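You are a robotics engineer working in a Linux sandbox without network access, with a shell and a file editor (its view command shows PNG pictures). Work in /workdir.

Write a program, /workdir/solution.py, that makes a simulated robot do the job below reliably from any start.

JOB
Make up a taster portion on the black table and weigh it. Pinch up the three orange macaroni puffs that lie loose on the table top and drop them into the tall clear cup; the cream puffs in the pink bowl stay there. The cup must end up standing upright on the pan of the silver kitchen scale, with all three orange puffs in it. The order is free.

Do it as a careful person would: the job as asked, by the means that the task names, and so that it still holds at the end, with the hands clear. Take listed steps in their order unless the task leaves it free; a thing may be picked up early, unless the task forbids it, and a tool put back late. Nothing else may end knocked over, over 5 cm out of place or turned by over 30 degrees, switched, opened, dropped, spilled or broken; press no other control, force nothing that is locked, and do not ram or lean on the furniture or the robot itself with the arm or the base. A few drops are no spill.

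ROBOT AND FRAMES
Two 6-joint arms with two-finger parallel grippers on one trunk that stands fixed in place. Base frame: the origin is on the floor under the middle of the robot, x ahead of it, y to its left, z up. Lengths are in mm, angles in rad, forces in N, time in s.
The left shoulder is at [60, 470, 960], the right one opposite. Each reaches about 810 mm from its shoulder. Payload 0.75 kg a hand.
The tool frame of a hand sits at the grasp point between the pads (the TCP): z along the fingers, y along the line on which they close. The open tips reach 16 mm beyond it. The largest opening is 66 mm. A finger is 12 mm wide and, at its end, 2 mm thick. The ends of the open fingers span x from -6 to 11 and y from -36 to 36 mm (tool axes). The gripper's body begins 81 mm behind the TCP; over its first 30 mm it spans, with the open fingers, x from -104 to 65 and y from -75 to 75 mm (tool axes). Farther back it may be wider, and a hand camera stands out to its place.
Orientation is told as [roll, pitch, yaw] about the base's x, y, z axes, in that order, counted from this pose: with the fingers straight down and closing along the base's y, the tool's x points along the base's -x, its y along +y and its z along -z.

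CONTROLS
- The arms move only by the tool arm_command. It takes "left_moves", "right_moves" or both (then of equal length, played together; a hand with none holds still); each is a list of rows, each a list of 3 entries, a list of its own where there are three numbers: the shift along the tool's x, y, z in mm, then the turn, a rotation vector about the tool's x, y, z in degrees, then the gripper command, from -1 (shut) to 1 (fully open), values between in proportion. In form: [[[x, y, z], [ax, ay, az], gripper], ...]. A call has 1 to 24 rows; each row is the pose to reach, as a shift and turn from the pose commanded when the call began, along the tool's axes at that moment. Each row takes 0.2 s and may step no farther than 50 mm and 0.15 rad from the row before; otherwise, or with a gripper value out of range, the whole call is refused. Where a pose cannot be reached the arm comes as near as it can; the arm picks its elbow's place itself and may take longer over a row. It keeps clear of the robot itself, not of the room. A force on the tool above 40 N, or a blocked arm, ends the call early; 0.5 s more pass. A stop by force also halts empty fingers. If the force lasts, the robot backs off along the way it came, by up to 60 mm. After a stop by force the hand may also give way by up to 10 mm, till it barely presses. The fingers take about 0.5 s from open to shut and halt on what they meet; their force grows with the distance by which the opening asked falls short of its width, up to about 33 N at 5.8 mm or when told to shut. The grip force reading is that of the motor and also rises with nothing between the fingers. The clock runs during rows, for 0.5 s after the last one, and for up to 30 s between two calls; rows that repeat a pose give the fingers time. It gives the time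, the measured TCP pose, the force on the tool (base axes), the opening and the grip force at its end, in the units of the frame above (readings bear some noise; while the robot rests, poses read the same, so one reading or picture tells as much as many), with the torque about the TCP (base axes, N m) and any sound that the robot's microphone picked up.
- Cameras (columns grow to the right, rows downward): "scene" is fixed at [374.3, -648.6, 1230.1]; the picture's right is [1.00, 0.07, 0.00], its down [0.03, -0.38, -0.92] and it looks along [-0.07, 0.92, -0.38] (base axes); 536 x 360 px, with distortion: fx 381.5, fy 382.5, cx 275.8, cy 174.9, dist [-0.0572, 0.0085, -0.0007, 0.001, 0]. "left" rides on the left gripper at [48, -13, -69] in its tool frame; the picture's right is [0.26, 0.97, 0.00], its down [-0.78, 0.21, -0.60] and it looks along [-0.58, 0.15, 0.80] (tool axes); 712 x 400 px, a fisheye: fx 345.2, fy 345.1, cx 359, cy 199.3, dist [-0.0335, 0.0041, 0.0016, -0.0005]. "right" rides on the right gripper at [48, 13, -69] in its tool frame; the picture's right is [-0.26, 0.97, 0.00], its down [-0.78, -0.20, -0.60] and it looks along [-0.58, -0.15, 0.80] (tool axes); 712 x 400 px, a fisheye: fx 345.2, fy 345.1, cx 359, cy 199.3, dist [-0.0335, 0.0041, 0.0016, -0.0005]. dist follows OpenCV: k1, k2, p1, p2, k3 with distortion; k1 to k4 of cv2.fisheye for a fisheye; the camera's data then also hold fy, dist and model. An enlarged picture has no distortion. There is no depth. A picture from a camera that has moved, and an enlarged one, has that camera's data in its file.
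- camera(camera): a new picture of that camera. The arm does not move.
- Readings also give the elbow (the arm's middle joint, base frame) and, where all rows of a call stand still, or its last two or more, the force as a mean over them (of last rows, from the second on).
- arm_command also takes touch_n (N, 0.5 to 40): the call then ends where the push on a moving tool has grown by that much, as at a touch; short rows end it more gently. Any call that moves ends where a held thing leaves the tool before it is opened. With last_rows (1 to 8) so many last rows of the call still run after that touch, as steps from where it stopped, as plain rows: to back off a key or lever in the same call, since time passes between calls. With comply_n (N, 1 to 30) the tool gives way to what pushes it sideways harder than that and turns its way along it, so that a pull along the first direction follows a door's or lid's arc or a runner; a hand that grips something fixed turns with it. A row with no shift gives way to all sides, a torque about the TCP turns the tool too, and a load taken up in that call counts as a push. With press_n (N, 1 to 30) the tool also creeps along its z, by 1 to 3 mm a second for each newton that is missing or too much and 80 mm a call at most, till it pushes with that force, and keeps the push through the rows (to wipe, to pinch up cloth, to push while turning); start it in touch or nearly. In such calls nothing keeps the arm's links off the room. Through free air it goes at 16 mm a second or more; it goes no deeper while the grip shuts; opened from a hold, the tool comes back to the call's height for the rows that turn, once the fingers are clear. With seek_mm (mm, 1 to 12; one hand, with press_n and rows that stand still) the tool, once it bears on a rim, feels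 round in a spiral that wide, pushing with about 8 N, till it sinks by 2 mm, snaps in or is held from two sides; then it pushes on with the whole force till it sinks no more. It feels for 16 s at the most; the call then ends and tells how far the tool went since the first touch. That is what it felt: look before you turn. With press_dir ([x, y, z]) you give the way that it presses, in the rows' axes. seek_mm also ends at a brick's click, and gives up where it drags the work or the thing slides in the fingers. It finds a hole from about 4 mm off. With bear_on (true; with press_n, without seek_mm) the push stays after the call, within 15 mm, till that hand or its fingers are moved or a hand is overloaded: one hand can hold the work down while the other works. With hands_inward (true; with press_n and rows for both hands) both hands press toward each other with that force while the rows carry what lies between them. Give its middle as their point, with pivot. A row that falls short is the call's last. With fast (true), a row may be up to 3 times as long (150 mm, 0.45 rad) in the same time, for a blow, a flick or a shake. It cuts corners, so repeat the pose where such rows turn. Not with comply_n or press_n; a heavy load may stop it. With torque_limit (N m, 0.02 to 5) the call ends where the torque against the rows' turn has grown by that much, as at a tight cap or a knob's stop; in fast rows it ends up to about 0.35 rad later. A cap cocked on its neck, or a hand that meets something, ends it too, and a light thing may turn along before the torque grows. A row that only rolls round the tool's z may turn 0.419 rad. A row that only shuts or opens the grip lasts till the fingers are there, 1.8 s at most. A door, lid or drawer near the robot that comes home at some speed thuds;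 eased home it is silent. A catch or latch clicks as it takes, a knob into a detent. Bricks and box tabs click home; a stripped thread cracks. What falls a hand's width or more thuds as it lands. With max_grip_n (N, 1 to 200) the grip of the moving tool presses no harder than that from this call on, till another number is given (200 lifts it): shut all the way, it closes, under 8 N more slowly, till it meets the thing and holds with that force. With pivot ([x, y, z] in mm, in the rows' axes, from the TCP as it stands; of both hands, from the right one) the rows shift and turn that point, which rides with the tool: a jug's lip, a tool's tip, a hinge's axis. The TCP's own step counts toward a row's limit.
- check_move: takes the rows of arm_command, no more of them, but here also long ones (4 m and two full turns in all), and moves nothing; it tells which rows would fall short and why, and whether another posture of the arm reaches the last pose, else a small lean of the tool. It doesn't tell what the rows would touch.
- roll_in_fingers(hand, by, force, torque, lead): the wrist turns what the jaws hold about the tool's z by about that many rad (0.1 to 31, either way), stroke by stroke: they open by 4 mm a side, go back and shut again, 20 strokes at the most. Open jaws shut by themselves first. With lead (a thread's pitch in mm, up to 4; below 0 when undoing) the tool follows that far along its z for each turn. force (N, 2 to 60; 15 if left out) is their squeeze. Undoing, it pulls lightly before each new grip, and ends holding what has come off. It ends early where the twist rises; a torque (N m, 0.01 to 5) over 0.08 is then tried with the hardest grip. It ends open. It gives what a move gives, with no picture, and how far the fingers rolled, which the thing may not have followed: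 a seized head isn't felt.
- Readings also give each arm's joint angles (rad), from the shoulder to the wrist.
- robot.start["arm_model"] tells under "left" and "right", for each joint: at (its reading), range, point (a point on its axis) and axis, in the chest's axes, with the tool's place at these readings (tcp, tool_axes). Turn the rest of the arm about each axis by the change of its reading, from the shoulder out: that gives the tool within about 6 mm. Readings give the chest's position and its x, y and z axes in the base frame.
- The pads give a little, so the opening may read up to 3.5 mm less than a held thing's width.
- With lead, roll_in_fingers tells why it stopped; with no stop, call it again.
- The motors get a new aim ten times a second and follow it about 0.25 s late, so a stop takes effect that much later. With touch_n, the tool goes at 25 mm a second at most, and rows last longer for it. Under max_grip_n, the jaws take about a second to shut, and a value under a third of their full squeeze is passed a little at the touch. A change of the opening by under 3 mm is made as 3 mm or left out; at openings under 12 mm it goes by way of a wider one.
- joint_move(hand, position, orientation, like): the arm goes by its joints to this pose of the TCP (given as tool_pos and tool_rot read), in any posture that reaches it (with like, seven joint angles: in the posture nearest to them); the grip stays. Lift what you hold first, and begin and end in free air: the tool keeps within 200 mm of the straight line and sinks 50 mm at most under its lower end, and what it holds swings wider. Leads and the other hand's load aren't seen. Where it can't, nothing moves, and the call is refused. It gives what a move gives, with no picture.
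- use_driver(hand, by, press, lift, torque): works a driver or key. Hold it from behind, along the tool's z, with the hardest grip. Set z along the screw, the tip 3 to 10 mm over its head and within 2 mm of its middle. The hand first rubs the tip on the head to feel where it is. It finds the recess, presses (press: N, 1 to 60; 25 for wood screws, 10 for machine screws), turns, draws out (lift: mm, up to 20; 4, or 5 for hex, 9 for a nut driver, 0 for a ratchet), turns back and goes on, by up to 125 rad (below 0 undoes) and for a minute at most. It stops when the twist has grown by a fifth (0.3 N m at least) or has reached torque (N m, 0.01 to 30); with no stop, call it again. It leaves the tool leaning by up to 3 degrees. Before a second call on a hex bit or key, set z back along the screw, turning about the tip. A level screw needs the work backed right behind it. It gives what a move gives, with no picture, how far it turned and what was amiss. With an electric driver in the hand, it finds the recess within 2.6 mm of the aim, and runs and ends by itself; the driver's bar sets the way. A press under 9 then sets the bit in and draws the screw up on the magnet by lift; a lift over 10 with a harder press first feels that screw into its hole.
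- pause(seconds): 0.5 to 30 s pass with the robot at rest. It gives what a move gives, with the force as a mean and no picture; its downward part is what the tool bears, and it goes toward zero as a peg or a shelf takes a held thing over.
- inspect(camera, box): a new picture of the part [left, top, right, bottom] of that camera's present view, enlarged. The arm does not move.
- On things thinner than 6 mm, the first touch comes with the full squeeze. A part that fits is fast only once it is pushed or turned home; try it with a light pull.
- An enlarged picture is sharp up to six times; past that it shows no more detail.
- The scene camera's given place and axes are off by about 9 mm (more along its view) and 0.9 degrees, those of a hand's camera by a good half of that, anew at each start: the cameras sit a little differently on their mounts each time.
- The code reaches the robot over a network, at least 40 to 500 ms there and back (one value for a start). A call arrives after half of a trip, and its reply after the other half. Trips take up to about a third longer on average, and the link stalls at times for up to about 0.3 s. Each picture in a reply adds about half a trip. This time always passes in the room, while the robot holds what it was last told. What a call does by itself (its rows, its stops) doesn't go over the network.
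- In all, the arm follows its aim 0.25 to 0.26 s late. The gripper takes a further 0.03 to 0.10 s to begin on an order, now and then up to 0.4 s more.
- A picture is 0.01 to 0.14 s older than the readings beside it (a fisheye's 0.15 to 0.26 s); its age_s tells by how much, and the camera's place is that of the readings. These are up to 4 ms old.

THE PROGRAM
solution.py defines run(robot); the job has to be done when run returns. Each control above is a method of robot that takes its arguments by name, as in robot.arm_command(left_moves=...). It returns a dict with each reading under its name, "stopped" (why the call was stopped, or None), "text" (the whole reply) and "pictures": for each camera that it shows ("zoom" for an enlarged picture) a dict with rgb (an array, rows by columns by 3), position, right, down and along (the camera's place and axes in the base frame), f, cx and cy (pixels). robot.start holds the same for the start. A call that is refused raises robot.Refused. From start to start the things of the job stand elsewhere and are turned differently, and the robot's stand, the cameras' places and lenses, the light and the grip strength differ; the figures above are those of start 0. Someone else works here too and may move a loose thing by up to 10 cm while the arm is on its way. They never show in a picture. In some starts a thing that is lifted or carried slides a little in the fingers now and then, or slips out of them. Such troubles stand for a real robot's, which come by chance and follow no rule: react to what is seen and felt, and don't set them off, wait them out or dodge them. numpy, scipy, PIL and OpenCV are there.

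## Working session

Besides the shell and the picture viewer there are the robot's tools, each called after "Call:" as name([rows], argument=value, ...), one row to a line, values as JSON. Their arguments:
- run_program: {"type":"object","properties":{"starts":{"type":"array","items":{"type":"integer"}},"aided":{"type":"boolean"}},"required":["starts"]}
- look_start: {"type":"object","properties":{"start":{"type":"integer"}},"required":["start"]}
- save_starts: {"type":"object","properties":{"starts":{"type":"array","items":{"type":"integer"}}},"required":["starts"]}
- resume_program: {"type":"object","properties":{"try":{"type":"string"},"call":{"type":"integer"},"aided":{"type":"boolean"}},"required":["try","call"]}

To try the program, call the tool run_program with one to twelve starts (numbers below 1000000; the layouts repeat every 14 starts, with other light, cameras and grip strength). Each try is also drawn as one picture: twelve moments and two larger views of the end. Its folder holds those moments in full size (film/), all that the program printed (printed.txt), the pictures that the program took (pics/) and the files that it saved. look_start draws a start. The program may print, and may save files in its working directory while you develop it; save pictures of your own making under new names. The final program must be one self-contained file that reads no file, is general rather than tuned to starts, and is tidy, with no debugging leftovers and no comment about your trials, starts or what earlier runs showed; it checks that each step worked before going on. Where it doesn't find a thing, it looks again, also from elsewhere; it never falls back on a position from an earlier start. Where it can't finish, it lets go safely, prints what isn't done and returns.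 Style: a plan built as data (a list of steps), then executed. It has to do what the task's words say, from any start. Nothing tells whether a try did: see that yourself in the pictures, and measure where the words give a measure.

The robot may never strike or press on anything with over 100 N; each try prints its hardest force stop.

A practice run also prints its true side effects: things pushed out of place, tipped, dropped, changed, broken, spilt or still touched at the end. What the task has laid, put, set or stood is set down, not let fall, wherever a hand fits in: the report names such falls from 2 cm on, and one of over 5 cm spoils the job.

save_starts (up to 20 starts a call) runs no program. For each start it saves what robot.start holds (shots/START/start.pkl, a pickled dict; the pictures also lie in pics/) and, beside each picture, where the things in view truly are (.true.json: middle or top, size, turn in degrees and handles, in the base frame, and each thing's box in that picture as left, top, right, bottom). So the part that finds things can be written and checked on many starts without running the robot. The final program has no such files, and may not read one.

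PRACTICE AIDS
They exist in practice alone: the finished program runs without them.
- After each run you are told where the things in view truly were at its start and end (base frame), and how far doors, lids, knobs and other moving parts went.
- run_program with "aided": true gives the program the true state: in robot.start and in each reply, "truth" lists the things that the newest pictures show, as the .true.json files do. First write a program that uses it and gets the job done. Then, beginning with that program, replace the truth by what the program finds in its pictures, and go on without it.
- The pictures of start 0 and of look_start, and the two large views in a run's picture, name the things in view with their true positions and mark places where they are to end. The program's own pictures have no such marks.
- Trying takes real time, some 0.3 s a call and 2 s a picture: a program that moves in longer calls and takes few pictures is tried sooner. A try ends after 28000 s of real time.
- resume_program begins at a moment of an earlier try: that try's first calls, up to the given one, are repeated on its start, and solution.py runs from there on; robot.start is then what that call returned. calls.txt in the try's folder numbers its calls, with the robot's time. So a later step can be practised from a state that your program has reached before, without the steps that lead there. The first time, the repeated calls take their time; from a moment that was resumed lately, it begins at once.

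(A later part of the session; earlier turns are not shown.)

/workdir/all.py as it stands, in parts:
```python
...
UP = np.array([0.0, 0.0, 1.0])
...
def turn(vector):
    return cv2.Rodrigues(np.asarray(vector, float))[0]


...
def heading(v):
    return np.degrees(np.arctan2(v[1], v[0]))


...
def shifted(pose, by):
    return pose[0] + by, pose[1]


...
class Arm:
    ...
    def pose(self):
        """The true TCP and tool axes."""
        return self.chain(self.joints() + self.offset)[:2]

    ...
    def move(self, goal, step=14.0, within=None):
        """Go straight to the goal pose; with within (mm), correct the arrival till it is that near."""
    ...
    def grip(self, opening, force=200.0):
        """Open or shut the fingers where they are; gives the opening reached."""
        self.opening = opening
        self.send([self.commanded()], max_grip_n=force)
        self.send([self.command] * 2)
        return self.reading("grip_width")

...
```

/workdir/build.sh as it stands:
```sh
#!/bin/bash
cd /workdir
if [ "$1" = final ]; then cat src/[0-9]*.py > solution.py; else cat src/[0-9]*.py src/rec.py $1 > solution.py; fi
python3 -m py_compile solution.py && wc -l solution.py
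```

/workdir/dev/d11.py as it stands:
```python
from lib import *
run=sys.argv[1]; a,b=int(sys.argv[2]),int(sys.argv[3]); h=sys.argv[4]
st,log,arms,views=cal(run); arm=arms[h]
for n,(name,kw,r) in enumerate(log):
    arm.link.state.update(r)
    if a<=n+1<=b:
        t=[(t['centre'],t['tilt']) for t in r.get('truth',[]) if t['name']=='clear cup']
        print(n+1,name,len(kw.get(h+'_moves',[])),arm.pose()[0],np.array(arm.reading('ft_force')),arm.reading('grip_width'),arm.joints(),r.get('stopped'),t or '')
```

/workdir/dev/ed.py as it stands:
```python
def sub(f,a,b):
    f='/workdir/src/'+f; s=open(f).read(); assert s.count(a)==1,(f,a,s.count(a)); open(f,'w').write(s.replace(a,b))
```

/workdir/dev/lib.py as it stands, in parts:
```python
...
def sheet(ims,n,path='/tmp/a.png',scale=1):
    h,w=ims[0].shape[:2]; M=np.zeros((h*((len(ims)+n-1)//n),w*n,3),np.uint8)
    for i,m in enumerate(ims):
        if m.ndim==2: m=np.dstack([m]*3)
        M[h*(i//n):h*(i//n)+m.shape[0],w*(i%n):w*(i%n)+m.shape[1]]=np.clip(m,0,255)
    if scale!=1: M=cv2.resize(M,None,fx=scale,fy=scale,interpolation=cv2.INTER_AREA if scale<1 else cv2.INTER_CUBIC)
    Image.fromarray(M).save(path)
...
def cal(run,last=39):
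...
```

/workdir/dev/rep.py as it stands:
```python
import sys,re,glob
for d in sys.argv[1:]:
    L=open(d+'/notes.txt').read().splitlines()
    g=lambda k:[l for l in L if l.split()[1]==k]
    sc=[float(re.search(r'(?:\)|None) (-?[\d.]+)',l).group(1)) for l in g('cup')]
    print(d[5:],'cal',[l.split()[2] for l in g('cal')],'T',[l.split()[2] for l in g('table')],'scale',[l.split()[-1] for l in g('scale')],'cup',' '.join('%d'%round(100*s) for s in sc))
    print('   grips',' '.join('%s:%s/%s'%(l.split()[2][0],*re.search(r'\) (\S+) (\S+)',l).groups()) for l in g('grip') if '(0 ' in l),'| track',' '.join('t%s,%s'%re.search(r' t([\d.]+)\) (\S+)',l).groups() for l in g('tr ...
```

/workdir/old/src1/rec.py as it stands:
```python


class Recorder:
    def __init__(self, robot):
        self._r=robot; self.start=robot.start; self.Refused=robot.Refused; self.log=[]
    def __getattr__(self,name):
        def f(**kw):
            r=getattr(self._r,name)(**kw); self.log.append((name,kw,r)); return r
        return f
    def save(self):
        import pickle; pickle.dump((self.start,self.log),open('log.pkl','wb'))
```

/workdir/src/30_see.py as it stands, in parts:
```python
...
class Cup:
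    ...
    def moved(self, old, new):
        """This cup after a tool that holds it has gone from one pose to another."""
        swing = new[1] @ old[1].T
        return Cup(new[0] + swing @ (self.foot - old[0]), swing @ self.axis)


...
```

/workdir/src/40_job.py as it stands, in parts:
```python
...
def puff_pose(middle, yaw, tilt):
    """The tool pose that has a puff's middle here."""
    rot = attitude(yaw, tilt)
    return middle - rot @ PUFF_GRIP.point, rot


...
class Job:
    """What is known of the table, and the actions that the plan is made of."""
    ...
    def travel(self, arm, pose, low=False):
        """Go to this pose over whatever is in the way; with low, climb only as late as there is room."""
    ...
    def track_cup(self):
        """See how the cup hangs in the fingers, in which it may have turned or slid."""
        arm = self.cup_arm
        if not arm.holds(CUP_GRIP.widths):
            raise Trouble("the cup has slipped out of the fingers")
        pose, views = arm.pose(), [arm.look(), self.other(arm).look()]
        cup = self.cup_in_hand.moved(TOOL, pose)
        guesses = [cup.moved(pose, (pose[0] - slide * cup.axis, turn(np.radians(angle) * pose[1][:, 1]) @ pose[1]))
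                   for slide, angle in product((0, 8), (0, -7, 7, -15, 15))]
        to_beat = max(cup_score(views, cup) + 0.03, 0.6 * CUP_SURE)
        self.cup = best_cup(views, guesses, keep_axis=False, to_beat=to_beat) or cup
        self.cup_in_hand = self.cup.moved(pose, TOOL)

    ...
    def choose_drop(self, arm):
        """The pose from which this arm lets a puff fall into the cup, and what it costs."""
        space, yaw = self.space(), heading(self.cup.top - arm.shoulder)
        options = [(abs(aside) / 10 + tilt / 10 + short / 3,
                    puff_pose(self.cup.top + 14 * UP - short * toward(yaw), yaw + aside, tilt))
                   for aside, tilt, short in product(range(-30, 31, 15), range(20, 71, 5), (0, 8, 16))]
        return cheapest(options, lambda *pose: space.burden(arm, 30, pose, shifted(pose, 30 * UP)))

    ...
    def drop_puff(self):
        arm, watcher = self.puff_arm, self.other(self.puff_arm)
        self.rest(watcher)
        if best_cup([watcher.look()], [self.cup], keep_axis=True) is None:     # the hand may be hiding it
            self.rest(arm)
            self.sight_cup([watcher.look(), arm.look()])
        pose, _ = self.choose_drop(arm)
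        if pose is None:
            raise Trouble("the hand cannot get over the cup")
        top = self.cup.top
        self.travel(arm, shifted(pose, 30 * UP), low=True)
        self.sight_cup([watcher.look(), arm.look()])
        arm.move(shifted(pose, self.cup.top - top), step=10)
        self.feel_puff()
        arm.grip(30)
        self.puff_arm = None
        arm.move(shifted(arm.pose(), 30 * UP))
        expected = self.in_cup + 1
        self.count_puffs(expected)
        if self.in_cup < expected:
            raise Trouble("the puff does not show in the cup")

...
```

Call:
run_program(starts=[0,2,6,8,12,13,14,15,16,17], aided=true)

```text
start 0: the program ran to its end; ended at 241 s after 137 calls; force stops 0; side effects: none; picture: runs/010_start0/film.png
truly, at the start (base frame, mm): macaroni puff middle [376.0, -105.0, 728.0], turned 100.0 degrees; clear cup middle [537.0, 96.0, 795.0], turned 55.0 degrees; macaroni puff middle [408.0, -52.0, 728.0], turned -98.0 degrees; macaroni puff middle [339.0, -35.0, 728.0], turned -12.0 degrees; kitchen scale pan top [380.0, 148.0, 738.0], turned 0.0 degrees; kitchen scale middle [380.0, 130.0, 729.0], turned 0.0 degrees; clear tub middle [344.0, 308.0, 752.0], turned -89.0 degrees; kitchen scale tare button middle [435.0, 44.0, 739.0], slid to -0.0 (shut 0.0, open 2.0); zip bag middle [340.0, 308.0, 725.0]; zip bag middle [314.0, 302.0, 725.0]; zip bag middle [294.0, 314.0, 724.0]; zip bag middle [295.0, 318.0, 726.0]; zip bag middle [345.0, 320.0, 727.0]; zip bag middle [382.0, 323.0, 725.0]; zip bag middle [390.0, 325.0, 724.0]; box front flap middle [612.0, 401.0, 927.0], turned to -0.0 degrees (shut 0.0, open 170.0)
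truly, at the end (base frame, mm): macaroni puff middle [375.0, 160.0, 749.0], turned 5.0 degrees; clear cup middle [380.0, 147.0, 813.0], turned 57.0 degrees; macaroni puff middle [372.0, 142.0, 749.0], turned -144.0 degrees; macaroni puff middle [389.0, 138.0, 749.0], turned -161.0 degrees; kitchen scale pan top [380.0, 148.0, 738.0], turned 0.0 degrees; clear tub middle [344.0, 308.0, 752.0], turned -89.0 degrees; zip bag middle [295.0, 318.0, 726.0]; zip bag middle [314.0, 302.0, 725.0]; zip bag middle [294.0, 314.0, 724.0]; zip bag middle [340.0, 308.0, 725.0]; zip bag middle [345.0, 320.0, 727.0]; zip bag middle [382.0, 323.0, 725.0]; zip bag middle [390.0, 325.0, 724.0]; kitchen scale middle [380.0, 130.0, 729.0], turned 0.0 degrees; macaroni puff middle [318.0, 439.0, 731.0], turned -70.0 degrees; macaroni puff middle [302.0, 447.0, 731.0], turned -65.0 degrees
truly, parts that move: kitchen scale tare button slides from 0 (shut) to 2 (open) mm: -0 at the start, -0 to -0 on the way, -0 at the end; box front flap turns from 0 (shut) to 170 (open) degrees: -0 at the start, -0 to -0 on the way, -0 at the end; fan rotor turns from 0 (shut) to 360 (open) degrees: -0 at the start, -0 to -0 on the way, -0 at the end; fan head turns from 0 (shut) to 60 (open) degrees: 42 at the start, 42 to 42 on the way, 42 at the end; fan switch slides from 0 (shut) to 14 (open) mm: 0 at the start, 0 to 0 on the way, 0 at the end
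Done: the cup stands on the pan with the three orange puffs in it.

start 2: the program ran to its end; ended at 223 s after 137 calls; force stops 0; side effects: none; picture: runs/010_start2/film.png
truly, at the start (base frame, mm): macaroni puff middle [302.0, -120.0, 728.0], turned 147.0 degrees; clear cup middle [598.0, 115.0, 795.0], turned -88.0 degrees; macaroni puff middle [336.0, -163.0, 728.0], turned 11.0 degrees; macaroni puff middle [447.0, -182.0, 728.0], turned -177.0 degrees; kitchen scale pan top [380.0, 98.0, 738.0], turned 0.0 degrees; kitchen scale middle [380.0, 80.0, 729.0], turned 0.0 degrees; clear tub middle [344.0, 258.0, 752.0], turned -89.0 degrees; zip bag middle [314.0, 252.0, 725.0]; kitchen scale tare button middle [435.0, -6.0, 739.0], slid to -0.0 (shut 0.0, open 2.0); zip bag middle [340.0, 258.0, 725.0]; zip bag middle [294.0, 264.0, 724.0]; zip bag middle [295.0, 268.0, 726.0]; fan rotor middle [577.0, -141.0, 825.0], turned to -0.0 degrees (shut 0.0, open 360.0); fan head middle [579.0, -143.0, 822.0], turned to 42.0 degrees (shut 0.0, open 60.0); zip bag middle [345.0, 270.0, 727.0]; zip bag middle [382.0, 273.0, 725.0]
truly, at the end (base frame, mm): macaroni puff middle [395.0, 94.0, 749.0], turned 98.0 degrees; clear cup middle [380.0, 94.0, 813.0], turned -92.0 degrees; macaroni puff middle [376.0, 110.0, 750.0], turned -64.0 degrees; macaroni puff middle [378.0, 84.0, 749.0], turned 69.0 degrees; kitchen scale pan top [380.0, 98.0, 738.0], turned 0.0 degrees; clear tub middle [344.0, 258.0, 752.0], turned -89.0 degrees; zip bag middle [295.0, 268.0, 726.0]; zip bag middle [294.0, 264.0, 724.0]; zip bag middle [314.0, 252.0, 725.0]; zip bag middle [340.0, 258.0, 725.0]; zip bag middle [345.0, 270.0, 727.0]; zip bag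 middle [382.0, 273.0, 725.0]; zip bag middle [390.0, 275.0, 724.0]; macaroni puff middle [318.0, 389.0, 731.0], turned -70.0 degrees; macaroni puff middle [302.0, 397.0, 731.0], turned -65.0 degrees; macaroni puff middle [290.0, 408.0, 731.0], turned -28.0 degrees
truly, parts that move: kitchen scale tare button slides from 0 (shut) to 2 (open) mm: -0 at the start, -0 to -0 on the way, -0 at the end; fan rotor turns from 0 (shut) to 360 (open) degrees: -0 at the start, -0 to -0 on the way, -0 at the end; fan head turns from 0 (shut) to 60 (open) degrees: 42 at the start, 42 to 42 on the way, 42 at the end; box front flap turns from 0 (shut) to 170 (open) degrees: -0 at the start, -0 to -0 on the way, -0 at the end; box back flap turns from 0 (shut) to 170 (open) degrees: -0 at the start, -0 to -0 on the way, -0 at the end; fan switch slides from 0 (shut) to 14 (open) mm: 0 at the start, 0 to 0 on the way, 0 at the end
Done: the cup stands on the pan with the three orange puffs in it.

start 6: the program ran to its end; ended at 223 s after 139 calls; force stops 0; side effects: none; picture: runs/010_start6/film.png
truly, at the start (base frame, mm): macaroni puff middle [335.0, -168.0, 728.0], turned 9.0 degrees; clear cup middle [528.0, 55.0, 795.0], turned 0.0 degrees; macaroni puff middle [289.0, -124.0, 728.0], turned 8.0 degrees; macaroni puff middle [323.0, -70.0, 728.0], turned 157.0 degrees; kitchen scale pan top [380.0, 98.0, 738.0], turned 0.0 degrees; fan rotor middle [577.0, -141.0, 825.0], turned to -0.0 degrees (shut 0.0, open 360.0); fan head middle [579.0, -143.0, 822.0], turned to 42.0 degrees (shut 0.0, open 60.0); kitchen scale tare button middle [435.0, -6.0, 739.0], slid to -0.0 (shut 0.0, open 2.0); kitchen scale middle [380.0, 80.0, 729.0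], turned 0.0 degrees; clear tub middle [344.0, 258.0, 752.0], turned -89.0 degrees; zip bag middle [314.0, 252.0, 725.0]; zip bag middle [295.0, 268.0, 726.0]; zip bag middle [294.0, 264.0, 724.0]; zip bag middle [340.0, 258.0, 725.0]; desk fan middle [607.0, -171.0, 777.0], turned -136.0 degrees; zip bag middle [345.0, 270.0, 727.0]
truly, at the end (base frame, mm): macaroni puff middle [367.0, 100.0, 750.0], turned 166.0 degrees; clear cup middle [382.0, 97.0, 813.0], turned 8.0 degrees; macaroni puff middle [373.0, 85.0, 749.0], turned -21.0 degrees; macaroni puff middle [385.0, 106.0, 749.0], turned -167.0 degrees; kitchen scale pan top [380.0, 98.0, 738.0], turned 0.0 degrees; clear tub middle [344.0, 258.0, 752.0], turned -89.0 degrees; zip bag middle [295.0, 268.0, 726.0]; zip bag middle [294.0, 264.0, 724.0]; zip bag middle [314.0, 252.0, 725.0]; zip bag middle [340.0, 258.0, 725.0]; zip bag middle [345.0, 270.0, 727.0]; zip bag middle [382.0, 273.0, 725.0]; zip bag middle [390.0, 275.0, 724.0]; macaroni puff middle [318.0, 389.0, 731.0], turned -70.0 degrees; macaroni puff middle [302.0, 397.0, 731.0], turned -65.0 degrees; macaroni puff middle [290.0, 408.0, 731.0], turned -28.0 degrees
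truly, parts that move: fan rotor turns from 0 (shut) to 360 (open) degrees: -0 at the start, -0 to -0 on the way, -0 at the end; fan head turns from 0 (shut) to 60 (open) degrees: 42 at the start, 42 to 42 on the way, 42 at the end; kitchen scale tare button slides from 0 (shut) to 2 (open) mm: -0 at the start, -0 to -0 on the way, -0 at the end; box front flap turns from 0 (shut) to 170 (open) degrees: -0 at the start, -0 to -0 on the way, -0 at the end; box back flap turns from 0 (shut) to 170 (open) degrees: -0 at the start, -0 to -0 on the way, -0 at the end; fan switch slides from 0 (shut) to 14 (open) mm: 0 at the start, 0 to 0 on the way, 0 at the end
Done: the cup stands on the pan with the three orange puffs in it.

start 8: the program ran to its end; ended at 227 s after 136 calls; force stops 0; side effects: none; picture: runs/010_start8/film.png
truly, at the start (base frame, mm): macaroni puff middle [326.0, -129.0, 728.0], turned 140.0 degrees; clear cup middle [637.0, 70.0, 795.0], turned 12.0 degrees; macaroni puff middle [283.0, -22.0, 728.0], turned -70.0 degrees; macaroni puff middle [444.0, -40.0, 728.0], turned -83.0 degrees; kitchen scale pan top [380.0, 148.0, 738.0], turned 0.0 degrees; kitchen scale middle [380.0, 130.0, 729.0], turned 0.0 degrees; fan rotor middle [577.0, -91.0, 825.0], turned to -0.0 degrees (shut 0.0, open 360.0); fan head middle [579.0, -93.0, 822.0], turned to 42.0 degrees (shut 0.0, open 60.0); clear tub middle [345.0, 308.0, 752.0], turned -89.0 degrees; zip bag middle [314.0, 302.0, 725.0]; zip bag middle [340.0, 308.0, 725.0]; kitchen scale tare button middle [435.0, 44.0, 739.0], slid to -0.0 (shut 0.0, open 2.0); zip bag middle [294.0, 314.0, 724.0]; zip bag middle [295.0, 318.0, 726.0]; zip bag middle [345.0, 320.0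, 727.0]; zip bag middle [383.0, 323.0, 725.0]
truly, at the end (base frame, mm): macaroni puff middle [379.0, 138.0, 750.0], turned 129.0 degrees; clear cup middle [380.0, 145.0, 813.0], turned 14.0 degrees; macaroni puff middle [366.0, 148.0, 749.0], turned 44.0 degrees; macaroni puff middle [384.0, 160.0, 749.0], turned 150.0 degrees; kitchen scale pan top [380.0, 148.0, 738.0], turned 0.0 degrees; clear tub middle [345.0, 308.0, 752.0], turned -89.0 degrees; zip bag middle [295.0, 318.0, 726.0]; zip bag middle [314.0, 302.0, 725.0]; zip bag middle [294.0, 314.0, 724.0]; zip bag middle [340.0, 308.0, 725.0]; zip bag middle [345.0, 320.0, 727.0]; zip bag middle [383.0, 323.0, 725.0]; zip bag middle [390.0, 325.0, 724.0]; kitchen scale middle [380.0, 130.0, 729.0], turned 0.0 degrees; macaroni puff middle [318.0, 439.0, 731.0], turned -70.0 degrees; macaroni puff middle [302.0, 447.0, 731.0], turned -65.0 degrees
truly, parts that move: fan rotor turns from 0 (shut) to 360 (open) degrees: -0 at the start, -0 to -0 on the way, -0 at the end; fan head turns from 0 (shut) to 60 (open) degrees: 42 at the start, 42 to 42 on the way, 42 at the end; kitchen scale tare button slides from 0 (shut) to 2 (open) mm: -0 at the start, -0 to -0 on the way, -0 at the end; box front flap turns from 0 (shut) to 170 (open) degrees: -0 at the start, -0 to -0 on the way, -0 at the end; box back flap turns from 0 (shut) to 170 (open) degrees: -0 at the start, -0 to -0 on the way, -0 at the end; fan switch slides from 0 (shut) to 14 (open) mm: 0 at the start, 0 to 0 on the way, 0 at the end
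Done: the cup stands on the pan with the three orange puffs in it.

start 12: the program ran to its end; ended at 302 s after 182 calls; force stops 0; side effects: none; picture: runs/010_start12/film.png
truly, at the start (base frame, mm): macaroni puff middle [311.0, -83.0, 728.0], turned -65.0 degrees; clear cup middle [662.0, 149.0, 795.0], turned 136.0 degrees; macaroni puff middle [349.0, -91.0, 728.0], turned -179.0 degrees; macaroni puff middle [449.0, 7.0, 728.0], turned 166.0 degrees; kitchen scale pan top [380.0, 198.0, 738.0], turned 0.0 degrees; kitchen scale middle [380.0, 180.0, 729.0], turned 0.0 degrees; kitchen scale tare button middle [435.0, 94.0, 739.0], slid to -0.0 (shut 0.0, open 2.0); clear tub middle [345.0, 358.0, 752.0], turned -89.0 degrees; fan rotor middle [577.0, -41.0, 825.0], turned to -0.0 degrees (shut 0.0, open 360.0); zip bag middle [340.0, 358.0, 725.0]; zip bag middle [314.0, 352.0, 725.0]; fan head middle [579.0, -43.0, 822.0], turned to 42.0 degrees (shut 0.0, open 60.0); zip bag middle [294.0, 364.0, 724.0]; zip bag middle [295.0, 368.0, 726.0]; zip bag middle [345.0, 370.0, 727.0]; zip bag middle [383.0, 373.0, 725.0]
truly, at the end (base frame, mm): macaroni puff middle [374.0, 207.0, 749.0], turned 38.0 degrees; clear cup middle [381.0, 194.0, 813.0], turned 138.0 degrees; macaroni puff middle [393.0, 205.0, 750.0], turned 93.0 degrees; macaroni puff middle [387.0, 190.0, 749.0], turned 89.0 degrees; kitchen scale pan top [380.0, 198.0, 738.0], turned 0.0 degrees; clear tub middle [345.0, 358.0, 752.0], turned -89.0 degrees; zip bag middle [314.0, 352.0, 725.0]; zip bag middle [295.0, 368.0, 726.0]; zip bag middle [294.0, 364.0, 724.0]; zip bag middle [340.0, 358.0, 725.0]; zip bag middle [345.0, 370.0, 727.0]; kitchen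 scale middle [380.0, 180.0, 729.0], turned 0.0 degrees; zip bag middle [383.0, 373.0, 725.0]; zip bag middle [390.0, 375.0, 724.0]; macaroni puff middle [318.0, 489.0, 731.0], turned -70.0 degrees; macaroni puff middle [302.0, 497.0, 731.0], turned -65.0 degrees
truly, parts that move: kitchen scale tare button slides from 0 (shut) to 2 (open) mm: -0 at the start, -0 to -0 on the way, -0 at the end; fan rotor turns from 0 (shut) to 360 (open) degrees: -0 at the start, -0 to -0 on the way, -0 at the end; fan head turns from 0 (shut) to 60 (open) degrees: 42 at the start, 42 to 42 on the way, 42 at the end; box front flap turns from 0 (shut) to 170 (open) degrees: -0 at the start, -0 to -0 on the way, -0 at the end; box back flap turns from 0 (shut) to 170 (open) degrees: -0 at the start, -0 to -0 on the way, -0 at the end
drop puff 2 into the cup: the right arm is 11 mm off its goal
Done: the cup stands on the pan with the three orange puffs in it.

start 13: the program ran to its end; ended at 230 s after 136 calls; force stops 0; side effects: none; picture: runs/010_start13/film.png
truly, at the start (base frame, mm): macaroni puff middle [357.0, -85.0, 728.0], turned -120.0 degrees; clear cup middle [559.0, 36.0, 795.0], turned 19.0 degrees; macaroni puff middle [308.0, -127.0, 728.0], turned 119.0 degrees; macaroni puff middle [329.0, -161.0, 728.0], turned 47.0 degrees; kitchen scale pan top [380.0, 98.0, 738.0], turned 0.0 degrees; kitchen scale middle [380.0, 80.0, 729.0], turned 0.0 degrees; kitchen scale tare button middle [435.0, -6.0, 739.0], slid to -0.0 (shut 0.0, open 2.0); clear tub middle [344.0, 258.0, 752.0], turned -89.0 degrees; zip bag middle [314.0, 252.0, 725.0]; zip bag middle [340.0, 258.0, 725.0]; zip bag middle [294.0, 264.0, 724.0]; zip bag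 middle [295.0, 268.0, 726.0]; zip bag middle [345.0, 270.0, 727.0]; fan rotor middle [577.0, -141.0, 825.0], turned to -0.0 degrees (shut 0.0, open 360.0); fan head middle [579.0, -143.0, 822.0], turned to 42.0 degrees (shut 0.0, open 60.0); zip bag middle [382.0, 273.0, 725.0]
truly, at the end (base frame, mm): macaroni puff middle [380.0, 83.0, 749.0], turned -97.0 degrees; clear cup middle [380.0, 97.0, 813.0], turned 19.0 degrees; macaroni puff middle [396.0, 102.0, 749.0], turned 20.0 degrees; macaroni puff middle [369.0, 105.0, 750.0], turned 135.0 degrees; kitchen scale pan top [380.0, 98.0, 738.0], turned 0.0 degrees; clear tub middle [344.0, 258.0, 752.0], turned -89.0 degrees; zip bag middle [295.0, 268.0, 726.0]; zip bag middle [294.0, 264.0, 724.0]; zip bag middle [314.0, 252.0, 725.0]; zip bag middle [340.0, 258.0, 725.0]; zip bag middle [345.0, 270.0, 727.0]; zip bag middle [382.0, 273.0, 725.0]; zip bag middle [390.0, 275.0, 724.0]; macaroni puff middle [318.0, 389.0, 731.0], turned -70.0 degrees; macaroni puff middle [302.0, 397.0, 731.0], turned -65.0 degrees; macaroni puff middle [290.0, 408.0, 731.0], turned -28.0 degrees
truly, parts that move: kitchen scale tare button slides from 0 (shut) to 2 (open) mm: -0 at the start, -0 to -0 on the way, -0 at the end; fan rotor turns from 0 (shut) to 360 (open) degrees: -0 at the start, -0 to -0 on the way, -0 at the end; fan head turns from 0 (shut) to 60 (open) degrees: 42 at the start, 42 to 42 on the way, 42 at the end; box front flap turns from 0 (shut) to 170 (open) degrees: -0 at the start, -0 to -0 on the way, -0 at the end; box back flap turns from 0 (shut) to 170 (open) degrees: -0 at the start, -0 to -0 on the way, -0 at the end; fan switch slides from 0 (shut) to 14 (open) mm: 0 at the start, 0 to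 0 on the way, 0 at the end
Done: the cup stands on the pan with the three orange puffs in it.

start 14: the program ran to its end; ended at 237 s after 136 calls; force stops 0; side effects: none; picture: runs/010_start14/film.png
truly, at the start (base frame, mm): macaroni puff middle [376.0, -105.0, 728.0], turned 100.0 degrees; clear cup middle [537.0, 96.0, 795.0], turned 55.0 degrees; macaroni puff middle [408.0, -52.0, 728.0], turned -98.0 degrees; macaroni puff middle [339.0, -35.0, 728.0], turned -12.0 degrees; kitchen scale pan top [380.0, 148.0, 738.0], turned 0.0 degrees; kitchen scale middle [380.0, 130.0, 729.0], turned 0.0 degrees; kitchen scale tare button middle [435.0, 44.0, 739.0], slid to -0.0 (shut 0.0, open 2.0); clear tub middle [345.0, 308.0, 752.0], turned -89.0 degrees; zip bag middle [340.0, 308.0, 725.0]; zip bag middle [314.0, 302.0, 725.0]; zip bag middle [345.0, 319.0, 727.0]; zip bag middle [294.0, 314.0, 724.0]; zip bag middle [295.0, 318.0, 726.0]; fan rotor middle [577.0, -91.0, 825.0], turned to -0.0 degrees (shut 0.0, open 360.0); zip bag middle [383.0, 323.0, 725.0]; fan head middle [579.0, -93.0, 822.0], turned to 42.0 degrees (shut 0.0, open 60.0)
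truly, at the end (base frame, mm): macaroni puff middle [392.0, 152.0, 749.0], turned -95.0 degrees; clear cup middle [381.0, 147.0, 813.0], turned 57.0 degrees; macaroni puff middle [377.0, 161.0, 750.0], turned -20.0 degrees; macaroni puff middle [390.0, 135.0, 749.0], turned -77.0 degrees; kitchen scale pan top [380.0, 148.0, 738.0], turned 0.0 degrees; clear tub middle [345.0, 308.0, 752.0], turned -89.0 degrees; zip bag middle [295.0, 318.0, 726.0]; zip bag middle [314.0, 302.0, 725.0]; zip bag middle [294.0, 314.0, 724.0]; zip bag middle [340.0, 308.0, 725.0]; zip bag middle [345.0, 319.0, 727.0]; zip bag middle [383.0, 323.0, 725.0]; zip bag middle [390.0, 325.0, 724.0]; kitchen scale middle [380.0, 130.0, 729.0], turned 0.0 degrees; macaroni puff middle [318.0, 439.0, 731.0], turned -70.0 degrees; macaroni puff middle [302.0, 447.0, 731.0], turned -65.0 degrees
truly, parts that move: kitchen scale tare button slides from 0 (shut) to 2 (open) mm: -0 at the start, -0 to -0 on the way, -0 at the end; fan rotor turns from 0 (shut) to 360 (open) degrees: -0 at the start, -0 to -0 on the way, -0 at the end; fan head turns from 0 (shut) to 60 (open) degrees: 42 at the start, 42 to 42 on the way, 42 at the end; fan switch slides from 0 (shut) to 14 (open) mm: 0 at the start, 0 to 0 on the way, 0 at the end; box front flap turns from 0 (shut) to 170 (open) degrees: -0 at the start, -0 to -0 on the way, -0 at the end
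Done: the cup stands on the pan with the three orange puffs in it.

start 15: the program ran to its end; ended at 275 s after 139 calls; force stops 0; side effects: none; picture: runs/010_start15/film.png
truly, at the start (base frame, mm): macaroni puff middle [310.0, -98.0, 728.0], turned 179.0 degrees; clear cup middle [596.0, 88.0, 795.0], turned -53.0 degrees; macaroni puff middle [425.0, -95.0, 728.0], turned -138.0 degrees; macaroni puff middle [343.0, -130.0, 728.0], turned -137.0 degrees; kitchen scale pan top [380.0, 98.0, 738.0], turned 0.0 degrees; kitchen scale middle [380.0, 80.0, 729.0], turned 0.0 degrees; clear tub middle [345.0, 258.0, 752.0], turned -89.0 degrees; zip bag middle [340.0, 258.0, 725.0]; zip bag middle [314.0, 251.0, 725.0]; kitchen scale tare button middle [435.0, -6.0, 739.0], slid to -0.0 (shut 0.0, open 2.0); zip bag middle [345.0, 269.0, 727.0]; zip bag middle [294.0, 264.0, 724.0]; zip bag middle [295.0, 268.0, 726.0]; zip bag middle [383.0, 273.0, 725.0]; zip bag middle [390.0, 275.0, 724.0]; fan rotor middle [577.0, -141.0, 825.0], turned to -0.0 degrees (shut 0.0, open 360.0)
truly, at the end (base frame, mm): macaroni puff middle [382.0, 86.0, 749.0], turned 179.0 degrees; clear cup middle [380.0, 96.0, 813.0], turned -60.0 degrees; macaroni puff middle [373.0, 104.0, 749.0], turned -169.0 degrees; macaroni puff middle [396.0, 94.0, 750.0], turned 157.0 degrees; kitchen scale pan top [380.0, 98.0, 738.0], turned 0.0 degrees; clear tub middle [345.0, 258.0, 752.0], turned -89.0 degrees; zip bag middle [295.0, 268.0, 726.0]; zip bag middle [294.0, 264.0, 724.0]; zip bag middle [314.0, 251.0, 725.0]; zip bag middle [340.0, 258.0, 725.0]; zip bag middle [345.0, 269.0, 727.0]; zip bag middle [383.0, 273.0, 725.0]; zip bag middle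 [390.0, 275.0, 724.0]; macaroni puff middle [318.0, 389.0, 731.0], turned -70.0 degrees; macaroni puff middle [302.0, 397.0, 731.0], turned -65.0 degrees; macaroni puff middle [290.0, 408.0, 731.0], turned -28.0 degrees
truly, parts that move: kitchen scale tare button slides from 0 (shut) to 2 (open) mm: -0 at the start, -0 to -0 on the way, -0 at the end; fan rotor turns from 0 (shut) to 360 (open) degrees: -0 at the start, -0 to -0 on the way, -0 at the end; box front flap turns from 0 (shut) to 170 (open) degrees: -0 at the start, -0 to -0 on the way, -0 at the end; fan head turns from 0 (shut) to 60 (open) degrees: 42 at the start, 42 to 42 on the way, 42 at the end; fan switch slides from 0 (shut) to 14 (open) mm: 0 at the start, 0 to 0 on the way, 0 at the end; box back flap turns from 0 (shut) to 170 (open) degrees: -0 at the start, -0 to -0 on the way, -0 at the end
Done: the cup stands on the pan with the three orange puffs in it.

start 16: the program ran to its end; ended at 242 s after 139 calls; force stops 0; side effects: none; picture: runs/010_start16/film.png
truly, at the start (base frame, mm): macaroni puff middle [302.0, -120.0, 728.0], turned 147.0 degrees; clear cup middle [598.0, 115.0, 795.0], turned -88.0 degrees; macaroni puff middle [336.0, -163.0, 728.0], turned 11.0 degrees; macaroni puff middle [447.0, -182.0, 728.0], turned -177.0 degrees; kitchen scale pan top [380.0, 98.0, 738.0], turned 0.0 degrees; kitchen scale middle [380.0, 80.0, 729.0], turned 0.0 degrees; fan rotor middle [577.0, -141.0, 825.0], turned to -0.0 degrees (shut 0.0, open 360.0); fan head middle [579.0, -143.0, 822.0], turned to 42.0 degrees (shut 0.0, open 60.0); kitchen scale tare button middle [435.0, -6.0, 739.0], slid to -0.0 (shut 0.0, open 2.0); clear tub middle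 [344.0, 258.0, 752.0], turned -89.0 degrees; zip bag middle [314.0, 251.0, 725.0]; zip bag middle [340.0, 258.0, 725.0]; zip bag middle [294.0, 264.0, 724.0]; zip bag middle [295.0, 268.0, 726.0]; zip bag middle [345.0, 270.0, 727.0]; zip bag middle [382.0, 273.0, 725.0]
truly, at the end (base frame, mm): macaroni puff middle [386.0, 84.0, 749.0], turned -87.0 degrees; clear cup middle [380.0, 98.0, 813.0], turned -92.0 degrees; macaroni puff middle [370.0, 87.0, 749.0], turned -98.0 degrees; macaroni puff middle [365.0, 103.0, 749.0], turned -19.0 degrees; kitchen scale pan top [380.0, 98.0, 738.0], turned 0.0 degrees; clear tub middle [344.0, 258.0, 752.0], turned -89.0 degrees; zip bag middle [295.0, 268.0, 726.0]; zip bag middle [294.0, 264.0, 724.0]; zip bag middle [314.0, 251.0, 725.0]; zip bag middle [340.0, 258.0, 725.0]; zip bag middle [345.0, 270.0, 727.0]; zip bag middle [382.0, 273.0, 725.0]; zip bag middle [390.0, 275.0, 724.0]; macaroni puff middle [318.0, 389.0, 731.0], turned -70.0 degrees; macaroni puff middle [302.0, 397.0, 731.0], turned -65.0 degrees; macaroni puff middle [290.0, 408.0, 731.0], turned -28.0 degrees
truly, parts that move: fan rotor turns from 0 (shut) to 360 (open) degrees: -0 at the start, -0 to -0 on the way, -0 at the end; fan head turns from 0 (shut) to 60 (open) degrees: 42 at the start, 42 to 42 on the way, 42 at the end; kitchen scale tare button slides from 0 (shut) to 2 (open) mm: -0 at the start, -0 to -0 on the way, -0 at the end; box front flap turns from 0 (shut) to 170 (open) degrees: -0 at the start, -0 to -0 on the way, -0 at the end; box back flap turns from 0 (shut) to 170 (open) degrees: -0 at the start, -0 to -0 on the way, -0 at the end; fan switch slides from 0 (shut) to 14 (open) mm: 0 at the start, 0 to 0 on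 the way, 0 at the end
Done: the cup stands on the pan with the three orange puffs in it.

start 17: the program ran to its end; ended at 229 s after 140 calls; force stops 0; side effects: none; picture: runs/010_start17/film.png
truly, at the start (base frame, mm): macaroni puff middle [369.0, -108.0, 728.0], turned -148.0 degrees; clear cup middle [575.0, 89.0, 795.0], turned -3.0 degrees; macaroni puff middle [444.0, -123.0, 728.0], turned 100.0 degrees; macaroni puff middle [361.0, -9.0, 728.0], turned 142.0 degrees; kitchen scale pan top [380.0, 148.0, 738.0], turned 0.0 degrees; fan rotor middle [577.0, -91.0, 825.0], turned to -0.0 degrees (shut 0.0, open 360.0); kitchen scale middle [380.0, 130.0, 729.0], turned 0.0 degrees; kitchen scale tare button middle [435.0, 44.0, 739.0], slid to -0.0 (shut 0.0, open 2.0); fan head middle [579.0, -93.0, 822.0], turned to 42.0 degrees (shut 0.0, open 60.0); clear tub middle [344.0, 308.0, 752.0], turned -89.0 degrees; zip bag middle [314.0, 302.0, 725.0]; zip bag middle [340.0, 308.0, 725.0]; zip bag middle [294.0, 314.0, 724.0]; zip bag middle [295.0, 318.0, 726.0]; zip bag middle [345.0, 320.0, 727.0]
truly, at the end (base frame, mm): macaroni puff middle [367.0, 144.0, 749.0], turned -79.0 degrees; clear cup middle [380.0, 144.0, 813.0], turned -1.0 degrees; macaroni puff middle [386.0, 150.0, 749.0], turned 155.0 degrees; macaroni puff middle [388.0, 131.0, 750.0], turned 174.0 degrees; kitchen scale pan top [380.0, 148.0, 738.0], turned 0.0 degrees; clear tub middle [344.0, 308.0, 752.0], turned -89.0 degrees; zip bag middle [295.0, 318.0, 726.0]; zip bag middle [314.0, 302.0, 725.0]; zip bag middle [294.0, 314.0, 724.0]; zip bag middle [340.0, 308.0, 725.0]; zip bag middle [345.0, 320.0, 727.0]; zip bag middle [382.0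, 323.0, 725.0]; zip bag middle [390.0, 325.0, 724.0]; kitchen scale middle [380.0, 130.0, 729.0], turned 0.0 degrees; macaroni puff middle [318.0, 439.0, 731.0], turned -70.0 degrees; macaroni puff middle [302.0, 447.0, 731.0], turned -65.0 degrees
truly, parts that move: fan rotor turns from 0 (shut) to 360 (open) degrees: -0 at the start, -0 to -0 on the way, -0 at the end; kitchen scale tare button slides from 0 (shut) to 2 (open) mm: -0 at the start, -0 to -0 on the way, -0 at the end; fan head turns from 0 (shut) to 60 (open) degrees: 42 at the start, 42 to 42 on the way, 42 at the end; fan switch slides from 0 (shut) to 14 (open) mm: 0 at the start, 0 to 0 on the way, 0 at the end; box front flap turns from 0 (shut) to 170 (open) degrees: -0 at the start, -0 to -0 on the way, -0 at the end
Done: the cup stands on the pan with the three orange puffs in it.
```

```bash
cd /workdir && python3 dev/rep.py runs/010_* | cut -c1-230; grep -n -B8 -A3 FAILED runs/010_start12/notes.txt | cut -c1-150
```

```text
010_start0 cal ['2681'] T ['718.9'] scale ['0.86', '0.91', '0.94'] cup 52 39 40 35 34 31 40 40 34 32 27 36 46 47 42 45 48 43 46 47 42 40 45
   grips l:3.1/7.7 r:13.7/5.4 r:14.6/3.9 r:14.3/5.9 | track t0.0,3.1 t0.2,3.1 t0.2,3.1 t1.2,3.1 t0.0,3.1 t0.3,3.1 t0.0,3.1 t0.0,3.1 | n ['1', '2', '3', '3'] 
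010_start12 cal ['4202'] T ['721.5'] scale ['0.85', '0.96', '0.97'] cup 40 31 45 31 31 31 39 44 42 38 38 39 43 42 40 43 43 43 44 40 33 39 43 41 43
   grips l:3.8/7.7 r:14.8/2.8 r:14.0/3.9 l:14.8/3.1 | track t5.6,3.8 t5.5,3.8 t0.1,3.8 t1.4,3.5 t0.1,3.5 t0.2,3.5 t0.1,3.5 t0.5,3.5 | n ['1', '2', '3', '3'] ['110 !! FAILED drop puff 2 into the cup (None None)']
010_start13 cal ['2820'] T ['722.4'] scale ['0.91', '0.94', '0.97'] cup 53 49 45 45 44 43 49 48 45 38 36 41 48 49 46 48 49 45 47 49 46 43 48
   grips l:5.3/6.5 r:13.7/3.8 r:14.6/4.9 r:14.0/4.4 | track t3.0,5.3 t2.7,5.3 t0.2,5.3 t0.4,5.3 t0.3,5.3 t0.2,5.3 t0.2,5.3 t0.1,5.3 | n ['1', '2', '3', '3'] 
010_start14 cal ['3862'] T ['718.9'] scale ['0.87', '0.91', '0.95'] cup 52 41 43 35 34 34 38 37 34 31 30 30 43 46 41 42 45 41 44 45 42 40 44
   grips l:2.9/7.4 r:14.1/4.8 r:14.4/6.1 r:14.4/4.7 | track t1.2,2.9 t1.4,3.2 t0.2,2.9 t0.3,2.9 t0.2,2.9 t0.3,2.9 t0.2,2.9 t0.1,2.9 | n ['1', '2', '3', '3'] 
010_start15 cal ['2769'] T ['721.9'] scale ['0.85', '0.95', '0.96'] cup 50 48 45 29 27 28 39 37 35 32 28 38 48 49 47 49 48 45 47 48 46 43 47
   grips l:4.0/11.3 r:13.7/4.5 r:14.1/4.7 r:13.7/4.2 | track t2.9,4.0 t2.7,4.0 t0.5,4.0 t0.5,4.0 t0.2,4.0 t0.1,4.0 t0.0,4.0 t0.3,4.0 | n ['1', '2', '3', '3'] 
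010_start16 cal ['2455'] T ['721.5'] scale ['0.87', '0.87', '0.95'] cup 50 44 46 36 36 32 37 38 34 27 26 34 48 48 46 49 47 46 47 47 46 42 47
   grips l:4.1/6.0 r:14.0/4.6 r:13.8/4.7 r:14.3/4.6 | track t3.1,4.1 t3.2,4.1 t3.6,4.1 t0.1,4.1 t0.2,3.9 t0.3,3.9 t0.3,3.9 t0.1,3.9 | n ['1', '2', '3', '3'] 
010_start17 cal ['3046'] T ['723.3'] scale ['0.88', '0.95', '0.96'] cup 50 40 38 26 25 25 34 34 32 27 30 34 48 50 45 47 49 44 46 49 44 42 46
   grips l:5.2/4.5 r:14.4/5.1 r:14.2/4.7 r:13.8/3.2 | track t1.5,5.2 t1.3,5.2 t0.2,5.2 t0.1,5.0 t0.4,5.0 t0.1,5.0 t0.2,5.0 t0.0,5.0 | n ['1', '2', '3', '3'] 
010_start2 cal ['3504'] T ['721.8'] scale ['0.9', '0.94', '0.94'] cup 52 49 48 31 33 33 35 36 35 32 32 33 50 50 48 50 49 48 49 49 47 43 49
   grips l:3.6/9.8 r:14.1/3.6 r:13.8/4.5 r:14.7/2.2 | track t6.6,3.6 t6.2,3.6 t0.2,3.6 t0.2,3.6 t0.1,3.6 t0.1,3.6 t0.1,3.6 t0.2,3.6 | n ['1', '2', '3', '3'] 
010_start6 cal ['2959'] T ['718.8'] scale ['0.85', '0.85', '0.93'] cup 51 46 38 48 48 48 48 47 43 38 36 38 47 50 46 48 50 46 48 50 46 43 48
   grips l:3.6/8.8 r:13.6/5.3 r:13.6/5.4 r:14.8/2.7 | track t3.9,3.6 t3.8,3.6 t0.1,3.6 t2.1,3.6 t0.1,3.6 t0.2,3.6 t0.1,3.6 t0.4,3.6 | n ['1', '2', '3', '3'] 
010_start8 cal ['3041'] T ['718.5'] scale ['0.84', '0.94', '0.95'] cup 48 38 41 16 26 24 25 36 35 32 32 34 46 47 43 47 47 44 47 47 43 39 46
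   grips l:6.3/7.7 r:13.5/4.7 r:13.9/3.4 r:13.5/5.8 | track t8.4,6.3 t7.7,6.3 t0.2,6.3 t4.8,5.5 t0.5,5.5 t0.1,5.5 t0.2,5.5 t0.1,5.5 | n ['1', '2', '3', '3'] 
43-97 count 1
44-97 == pinch up puff 2 153.5
45-99 near [349.7 -90.6 730.6] [-0.26  1.45  0.  ]
46-101 near [349.8 -90.4 730.6] [0.14 0.15 0.  ]
47-104 grip right (0 4.0) 14.0 3.9 [350.9 -90.7 740.9] [ 0.94  0.7   1.68 -0.06  0.59 -0.06]
48-105 == drop puff 2 into the cup 168.7
49-106 cup Cup([384.2 192.1 741. ] t0.0) 0.43 (((381.0 194.0 813.0) 0)) 1
50-109 cup Cup([383.1 192.8 742.1] t0.0) 0.43 (((381.0 194.0 813.0) 0)) 2
51:110 !! FAILED drop puff 2 into the cup (None None)
52-110 == back off 174.8
53-112 == drop puff 2 into the cup 181.4
54-113 cup Cup([384.1 192.1 741.1] t0.0) 0.43 (((381.0 194.0 813.0) 0)) 1
```

```bash
cd /workdir/dev && python3 d11.py 010_start12 106 112 right | cut -c1-150; for s in 8 2 12; do awk '/pinch the cup/{p=1} /find puff 1/{p=0} p' ../runs/010_start$s/notes.txt | grep -v '== \|scale\|track' | cut -c1-110 | head -8; echo; done; python3 - <<'EOF'
from lib import *
ims=[]
for run,calls in (('010_start8',None),('010_start2',None)):
    st,log,arms,views=cal(run)
    L=open(f'/workdir/runs/{run}/notes.txt').read().splitlines()
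    c=[int(l.split()[0]) for l in L if l.split()[1]=='track'][0]
    for v in views:
        if v.call in (c-1,c):
            ims.append(v.rgb); print(run,v.call,v.arm.hand,v.tool[:,2],v.tool[:,1])
sheet(ims,2)
EOF
```

```text
106 camera 0 [351.32 -91.03 787.42] [ 2.6  2.4 -8.1] 14.0 [ 0.94  0.59  1.69 -0.06  0.68 -0.06] None [([381.0, 194.0, 813.0], 0)]
107 arm_command 16 [382.44 185.26 939.71] [-11.5 -19.6   2.6] 14.0 [ 1.06  0.91  0.87  0.66  0.45 -0.91] None [([381.0, 194.0, 813.0], 0)]
108 camera 0 [382.44 185.26 939.71] [-11.5 -19.6   2.6] 14.0 [ 1.06  0.91  0.87  0.66  0.45 -0.91] None [([381.0, 194.0, 813.0], 0)]
109 camera 0 [382.44 185.26 939.71] [-11.5 -19.6   2.6] 14.0 [ 1.06  0.91  0.87  0.66  0.45 -0.91] None [([381.0, 194.0, 813.0], 0)]
110 arm_command 5 [380.54 183.06 902.87] [-12.8 -18.9   4. ] 14.0 [ 1.06  0.94  0.92  0.77  0.4  -1.03] None [([381.0, 194.0, 813.0], 0)]
111 arm_command 7 [381.43 184.05 948.91] [-0.1  0.6 -8.1] 14.0 [ 1.06  0.9   0.85  0.61  0.48 -0.85] None [([381.0, 194.0, 813.0], 0)]
112 arm_command 20 [ 222.49 -135.69 1093.72] [ 6.1 10.8  3.6] 14.0 [ 1.14 -0.33  1.93 -0.06  0.92 -0.06] None [([381.0, 194.0, 813.0], 0)]
40 cup Cup([638.9  70.5 716.8] t0.0) 0.38 (((637.0 70.0 795.0) 0)) 1
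42 cup Cup([638.2  70.4 717.3] t0.0) 0.41 (((637.0 70.0 795.0) 0)) 1
45 grip left (0 6.0) 6.3 7.7 [637.7 112.8 855.3] [ 0.68  0.9   1.01 -0.73  0.64  1.14]
47 cup Cup([652.   66.2 721. ] t8.4) 0.16 (((637.0 71.0 798.0) 7)) 2
50 cup Cup([640.7  60.8 739.5] t7.7) 0.26 (((637.0 70.0 817.0) 7)) 2
53 cup None 0.24 (((642.0 72.0 829.0) 2)) 2
56 cup Cup([599.  127.3 752.6] t4.8) 0.25 (((592.0 129.0 830.0) 5)) 2
59 cup Cup([530.  184.6 752.5] t0.5) 0.36 (((531.0 186.0 830.0) 1)) 2

40 cup Cup([594.5 120.9 722.3] t0.0) 0.49 (((598.0 115.0 795.0) 0)) 1
43 cup Cup([594.5 121.1 722.3] t0.0) 0.48 (((598.0 115.0 795.0) 0)) 1
46 grip left (0 6.0) 3.6 9.8 [565.7  91.  860.3] [ 0.65  0.76  1.17 -0.03  0.65 -0.17]
48 cup Cup([609.6 126.4 725.5] t6.6) 0.31 (((605.0 116.0 800.0) 7)) 2
51 cup None 0.33 (((604.0 116.0 817.0) 7)) 2
54 cup None 0.33 (((604.0 116.0 831.0) 1)) 2
57 cup None 0.35 (((550.0 101.0 833.0) 1)) 2
60 cup None 0.36 (((495.0 88.0 832.0) 1)) 2

40 cup Cup([664.2 147.1 723.4] t0.0) 0.31 (((662.0 149.0 795.0) 0)) 1
42 cup Cup([664.2 147.1 723.2] t0.0) 0.45 (((662.0 149.0 795.0) 0)) 1
47 grip left (0 6.0) 3.8 7.7 [654.1 189.8 866.2] [ 0.54  0.87  1.   -0.55  0.83  1.19]
49 cup Cup([671.2 141.  727.1] t5.6) 0.31 (((665.0 149.0 799.0) 5)) 2
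52 cup None 0.31 (((666.0 149.0 816.0) 5)) 2
55 cup None 0.31 (((664.0 148.0 827.0) 1)) 2
58 cup Cup([599.5 185.4 754.7] t1.4) 0.39 (((598.0 190.0 827.0) 1)) 2
61 cup None 0.44 (((533.0 232.0 829.0) 1)) 2

010_start8 46 left [ 0.7  -0.08 -0.71] [-0.    0.99 -0.11]
010_start8 47 right [ 0.25  0.49 -0.83] [-0.89  0.46  0.  ]
010_start2 47 left [ 0.42 -0.27 -0.86] [0.7  0.7  0.12]
010_start2 48 right [ 0.25  0.45 -0.86] [-0.87  0.49 -0.  ]
```

View /tmp/a.png

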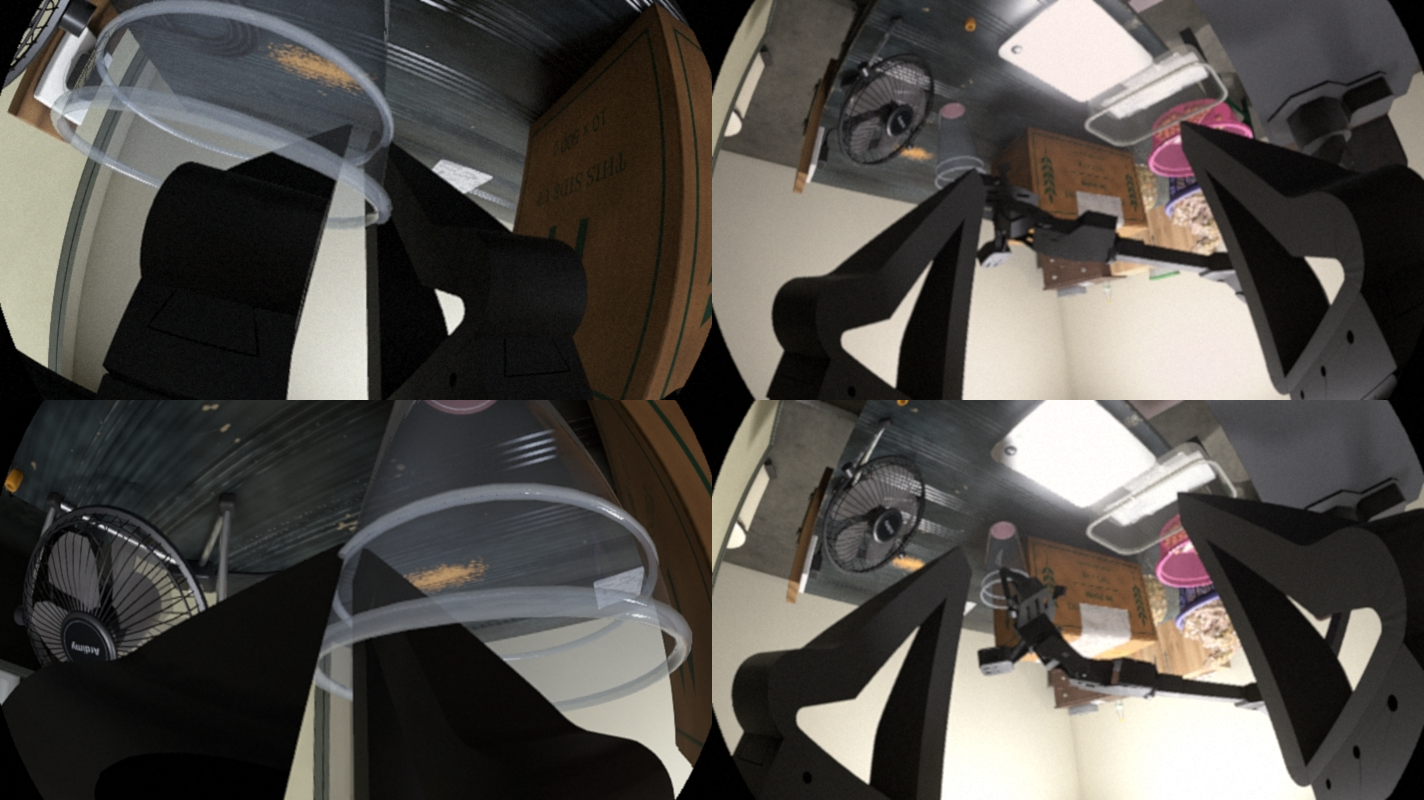

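```bash
cd /workdir/dev && python3 - <<'EOF'
from ed import sub
f='40_job.py'
sub(f,'''        guesses = [cup.moved(pose, (pose[0] - slide * cup.axis, turn(np.radians(angle) * pose[1][:, 1]) @ pose[1]))
                   for slide, angle in product((0, 8), (0, -7, 7, -15, 15))]
''','''        pads = np.array([pose[1][:, 1], np.cross(cup.axis, pose[1][:, 1])])
        swings = np.radians([(0, 0), (-7, 0), (7, 0), (-15, 0), (15, 0), (0, -6), (0, 6)]) @ pads
        guesses = [cup.moved(pose, (pose[0] - slide * cup.axis, turn(swing) @ pose[1]))
                   for slide, swing in product((0, 8), swings)]
''')
sub(f,'self.cup.top + 14 * UP','self.cup.top + 17 * UP')
sub(f,'arm.move(shifted(pose, self.cup.top - top), step=10)','arm.move(shifted(pose, self.cup.top - top), step=10, within=7)')
EOF
cat > ../src/fault.py <<'EOF'


def _inject():
    mode={}
    init=Job.__init__
    def i2(j,robot):
        init(j,robot)
        x=[t['centre'][0] for t in robot.start['truth'] if t['name']=='clear cup'][0]
        mode['m']=MODES[int(x)]; mode['n']=0; print('mode',mode['m'])
    Job.__init__=i2
    def letgo(arm):
        arm.grip(25)
        arm.move(shifted(arm.pose(),25*UP)); arm.grip(0,6.0)
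    track=Job.track_cup
    def t2(j):
        mode['n']+=1
        if mode['m'][0]=='cup' and mode['n']==mode['m'][1]:
            arm=j.cup_arm; p,r=arm.pose()
            if any(mode['m'][2]): arm.move((p,turn(np.radians(mode['m'][2]))@r))
            letgo(arm)
        track(j)
    Job.track_cup=t2
    drop=Job.drop_puff
    def d2(j):
        if mode['m'][0]=='puff' and j.in_cup==1 and 'done' not in mode:
            mode['done']=1; arm=j.puff_arm
            j.travel(arm,puff_pose(j.cup.foot+np.array(mode['m'][1],float),heading(j.cup.foot-arm.shoulder),30),low=True)
            letgo(arm)
        drop(j)
    Job.drop_puff=d2
MODES={537:('cup',4,(0,0,0)),598:('cup',4,(0,28,0)),528:('cup',4,(28,0,0)),573:('puff',(0,-70,150)),546:('puff',(-20,-130,150))}
_inject()
EOF
cd .. && ./build.sh src/fault.py
```

```text
1462 solution.py
```

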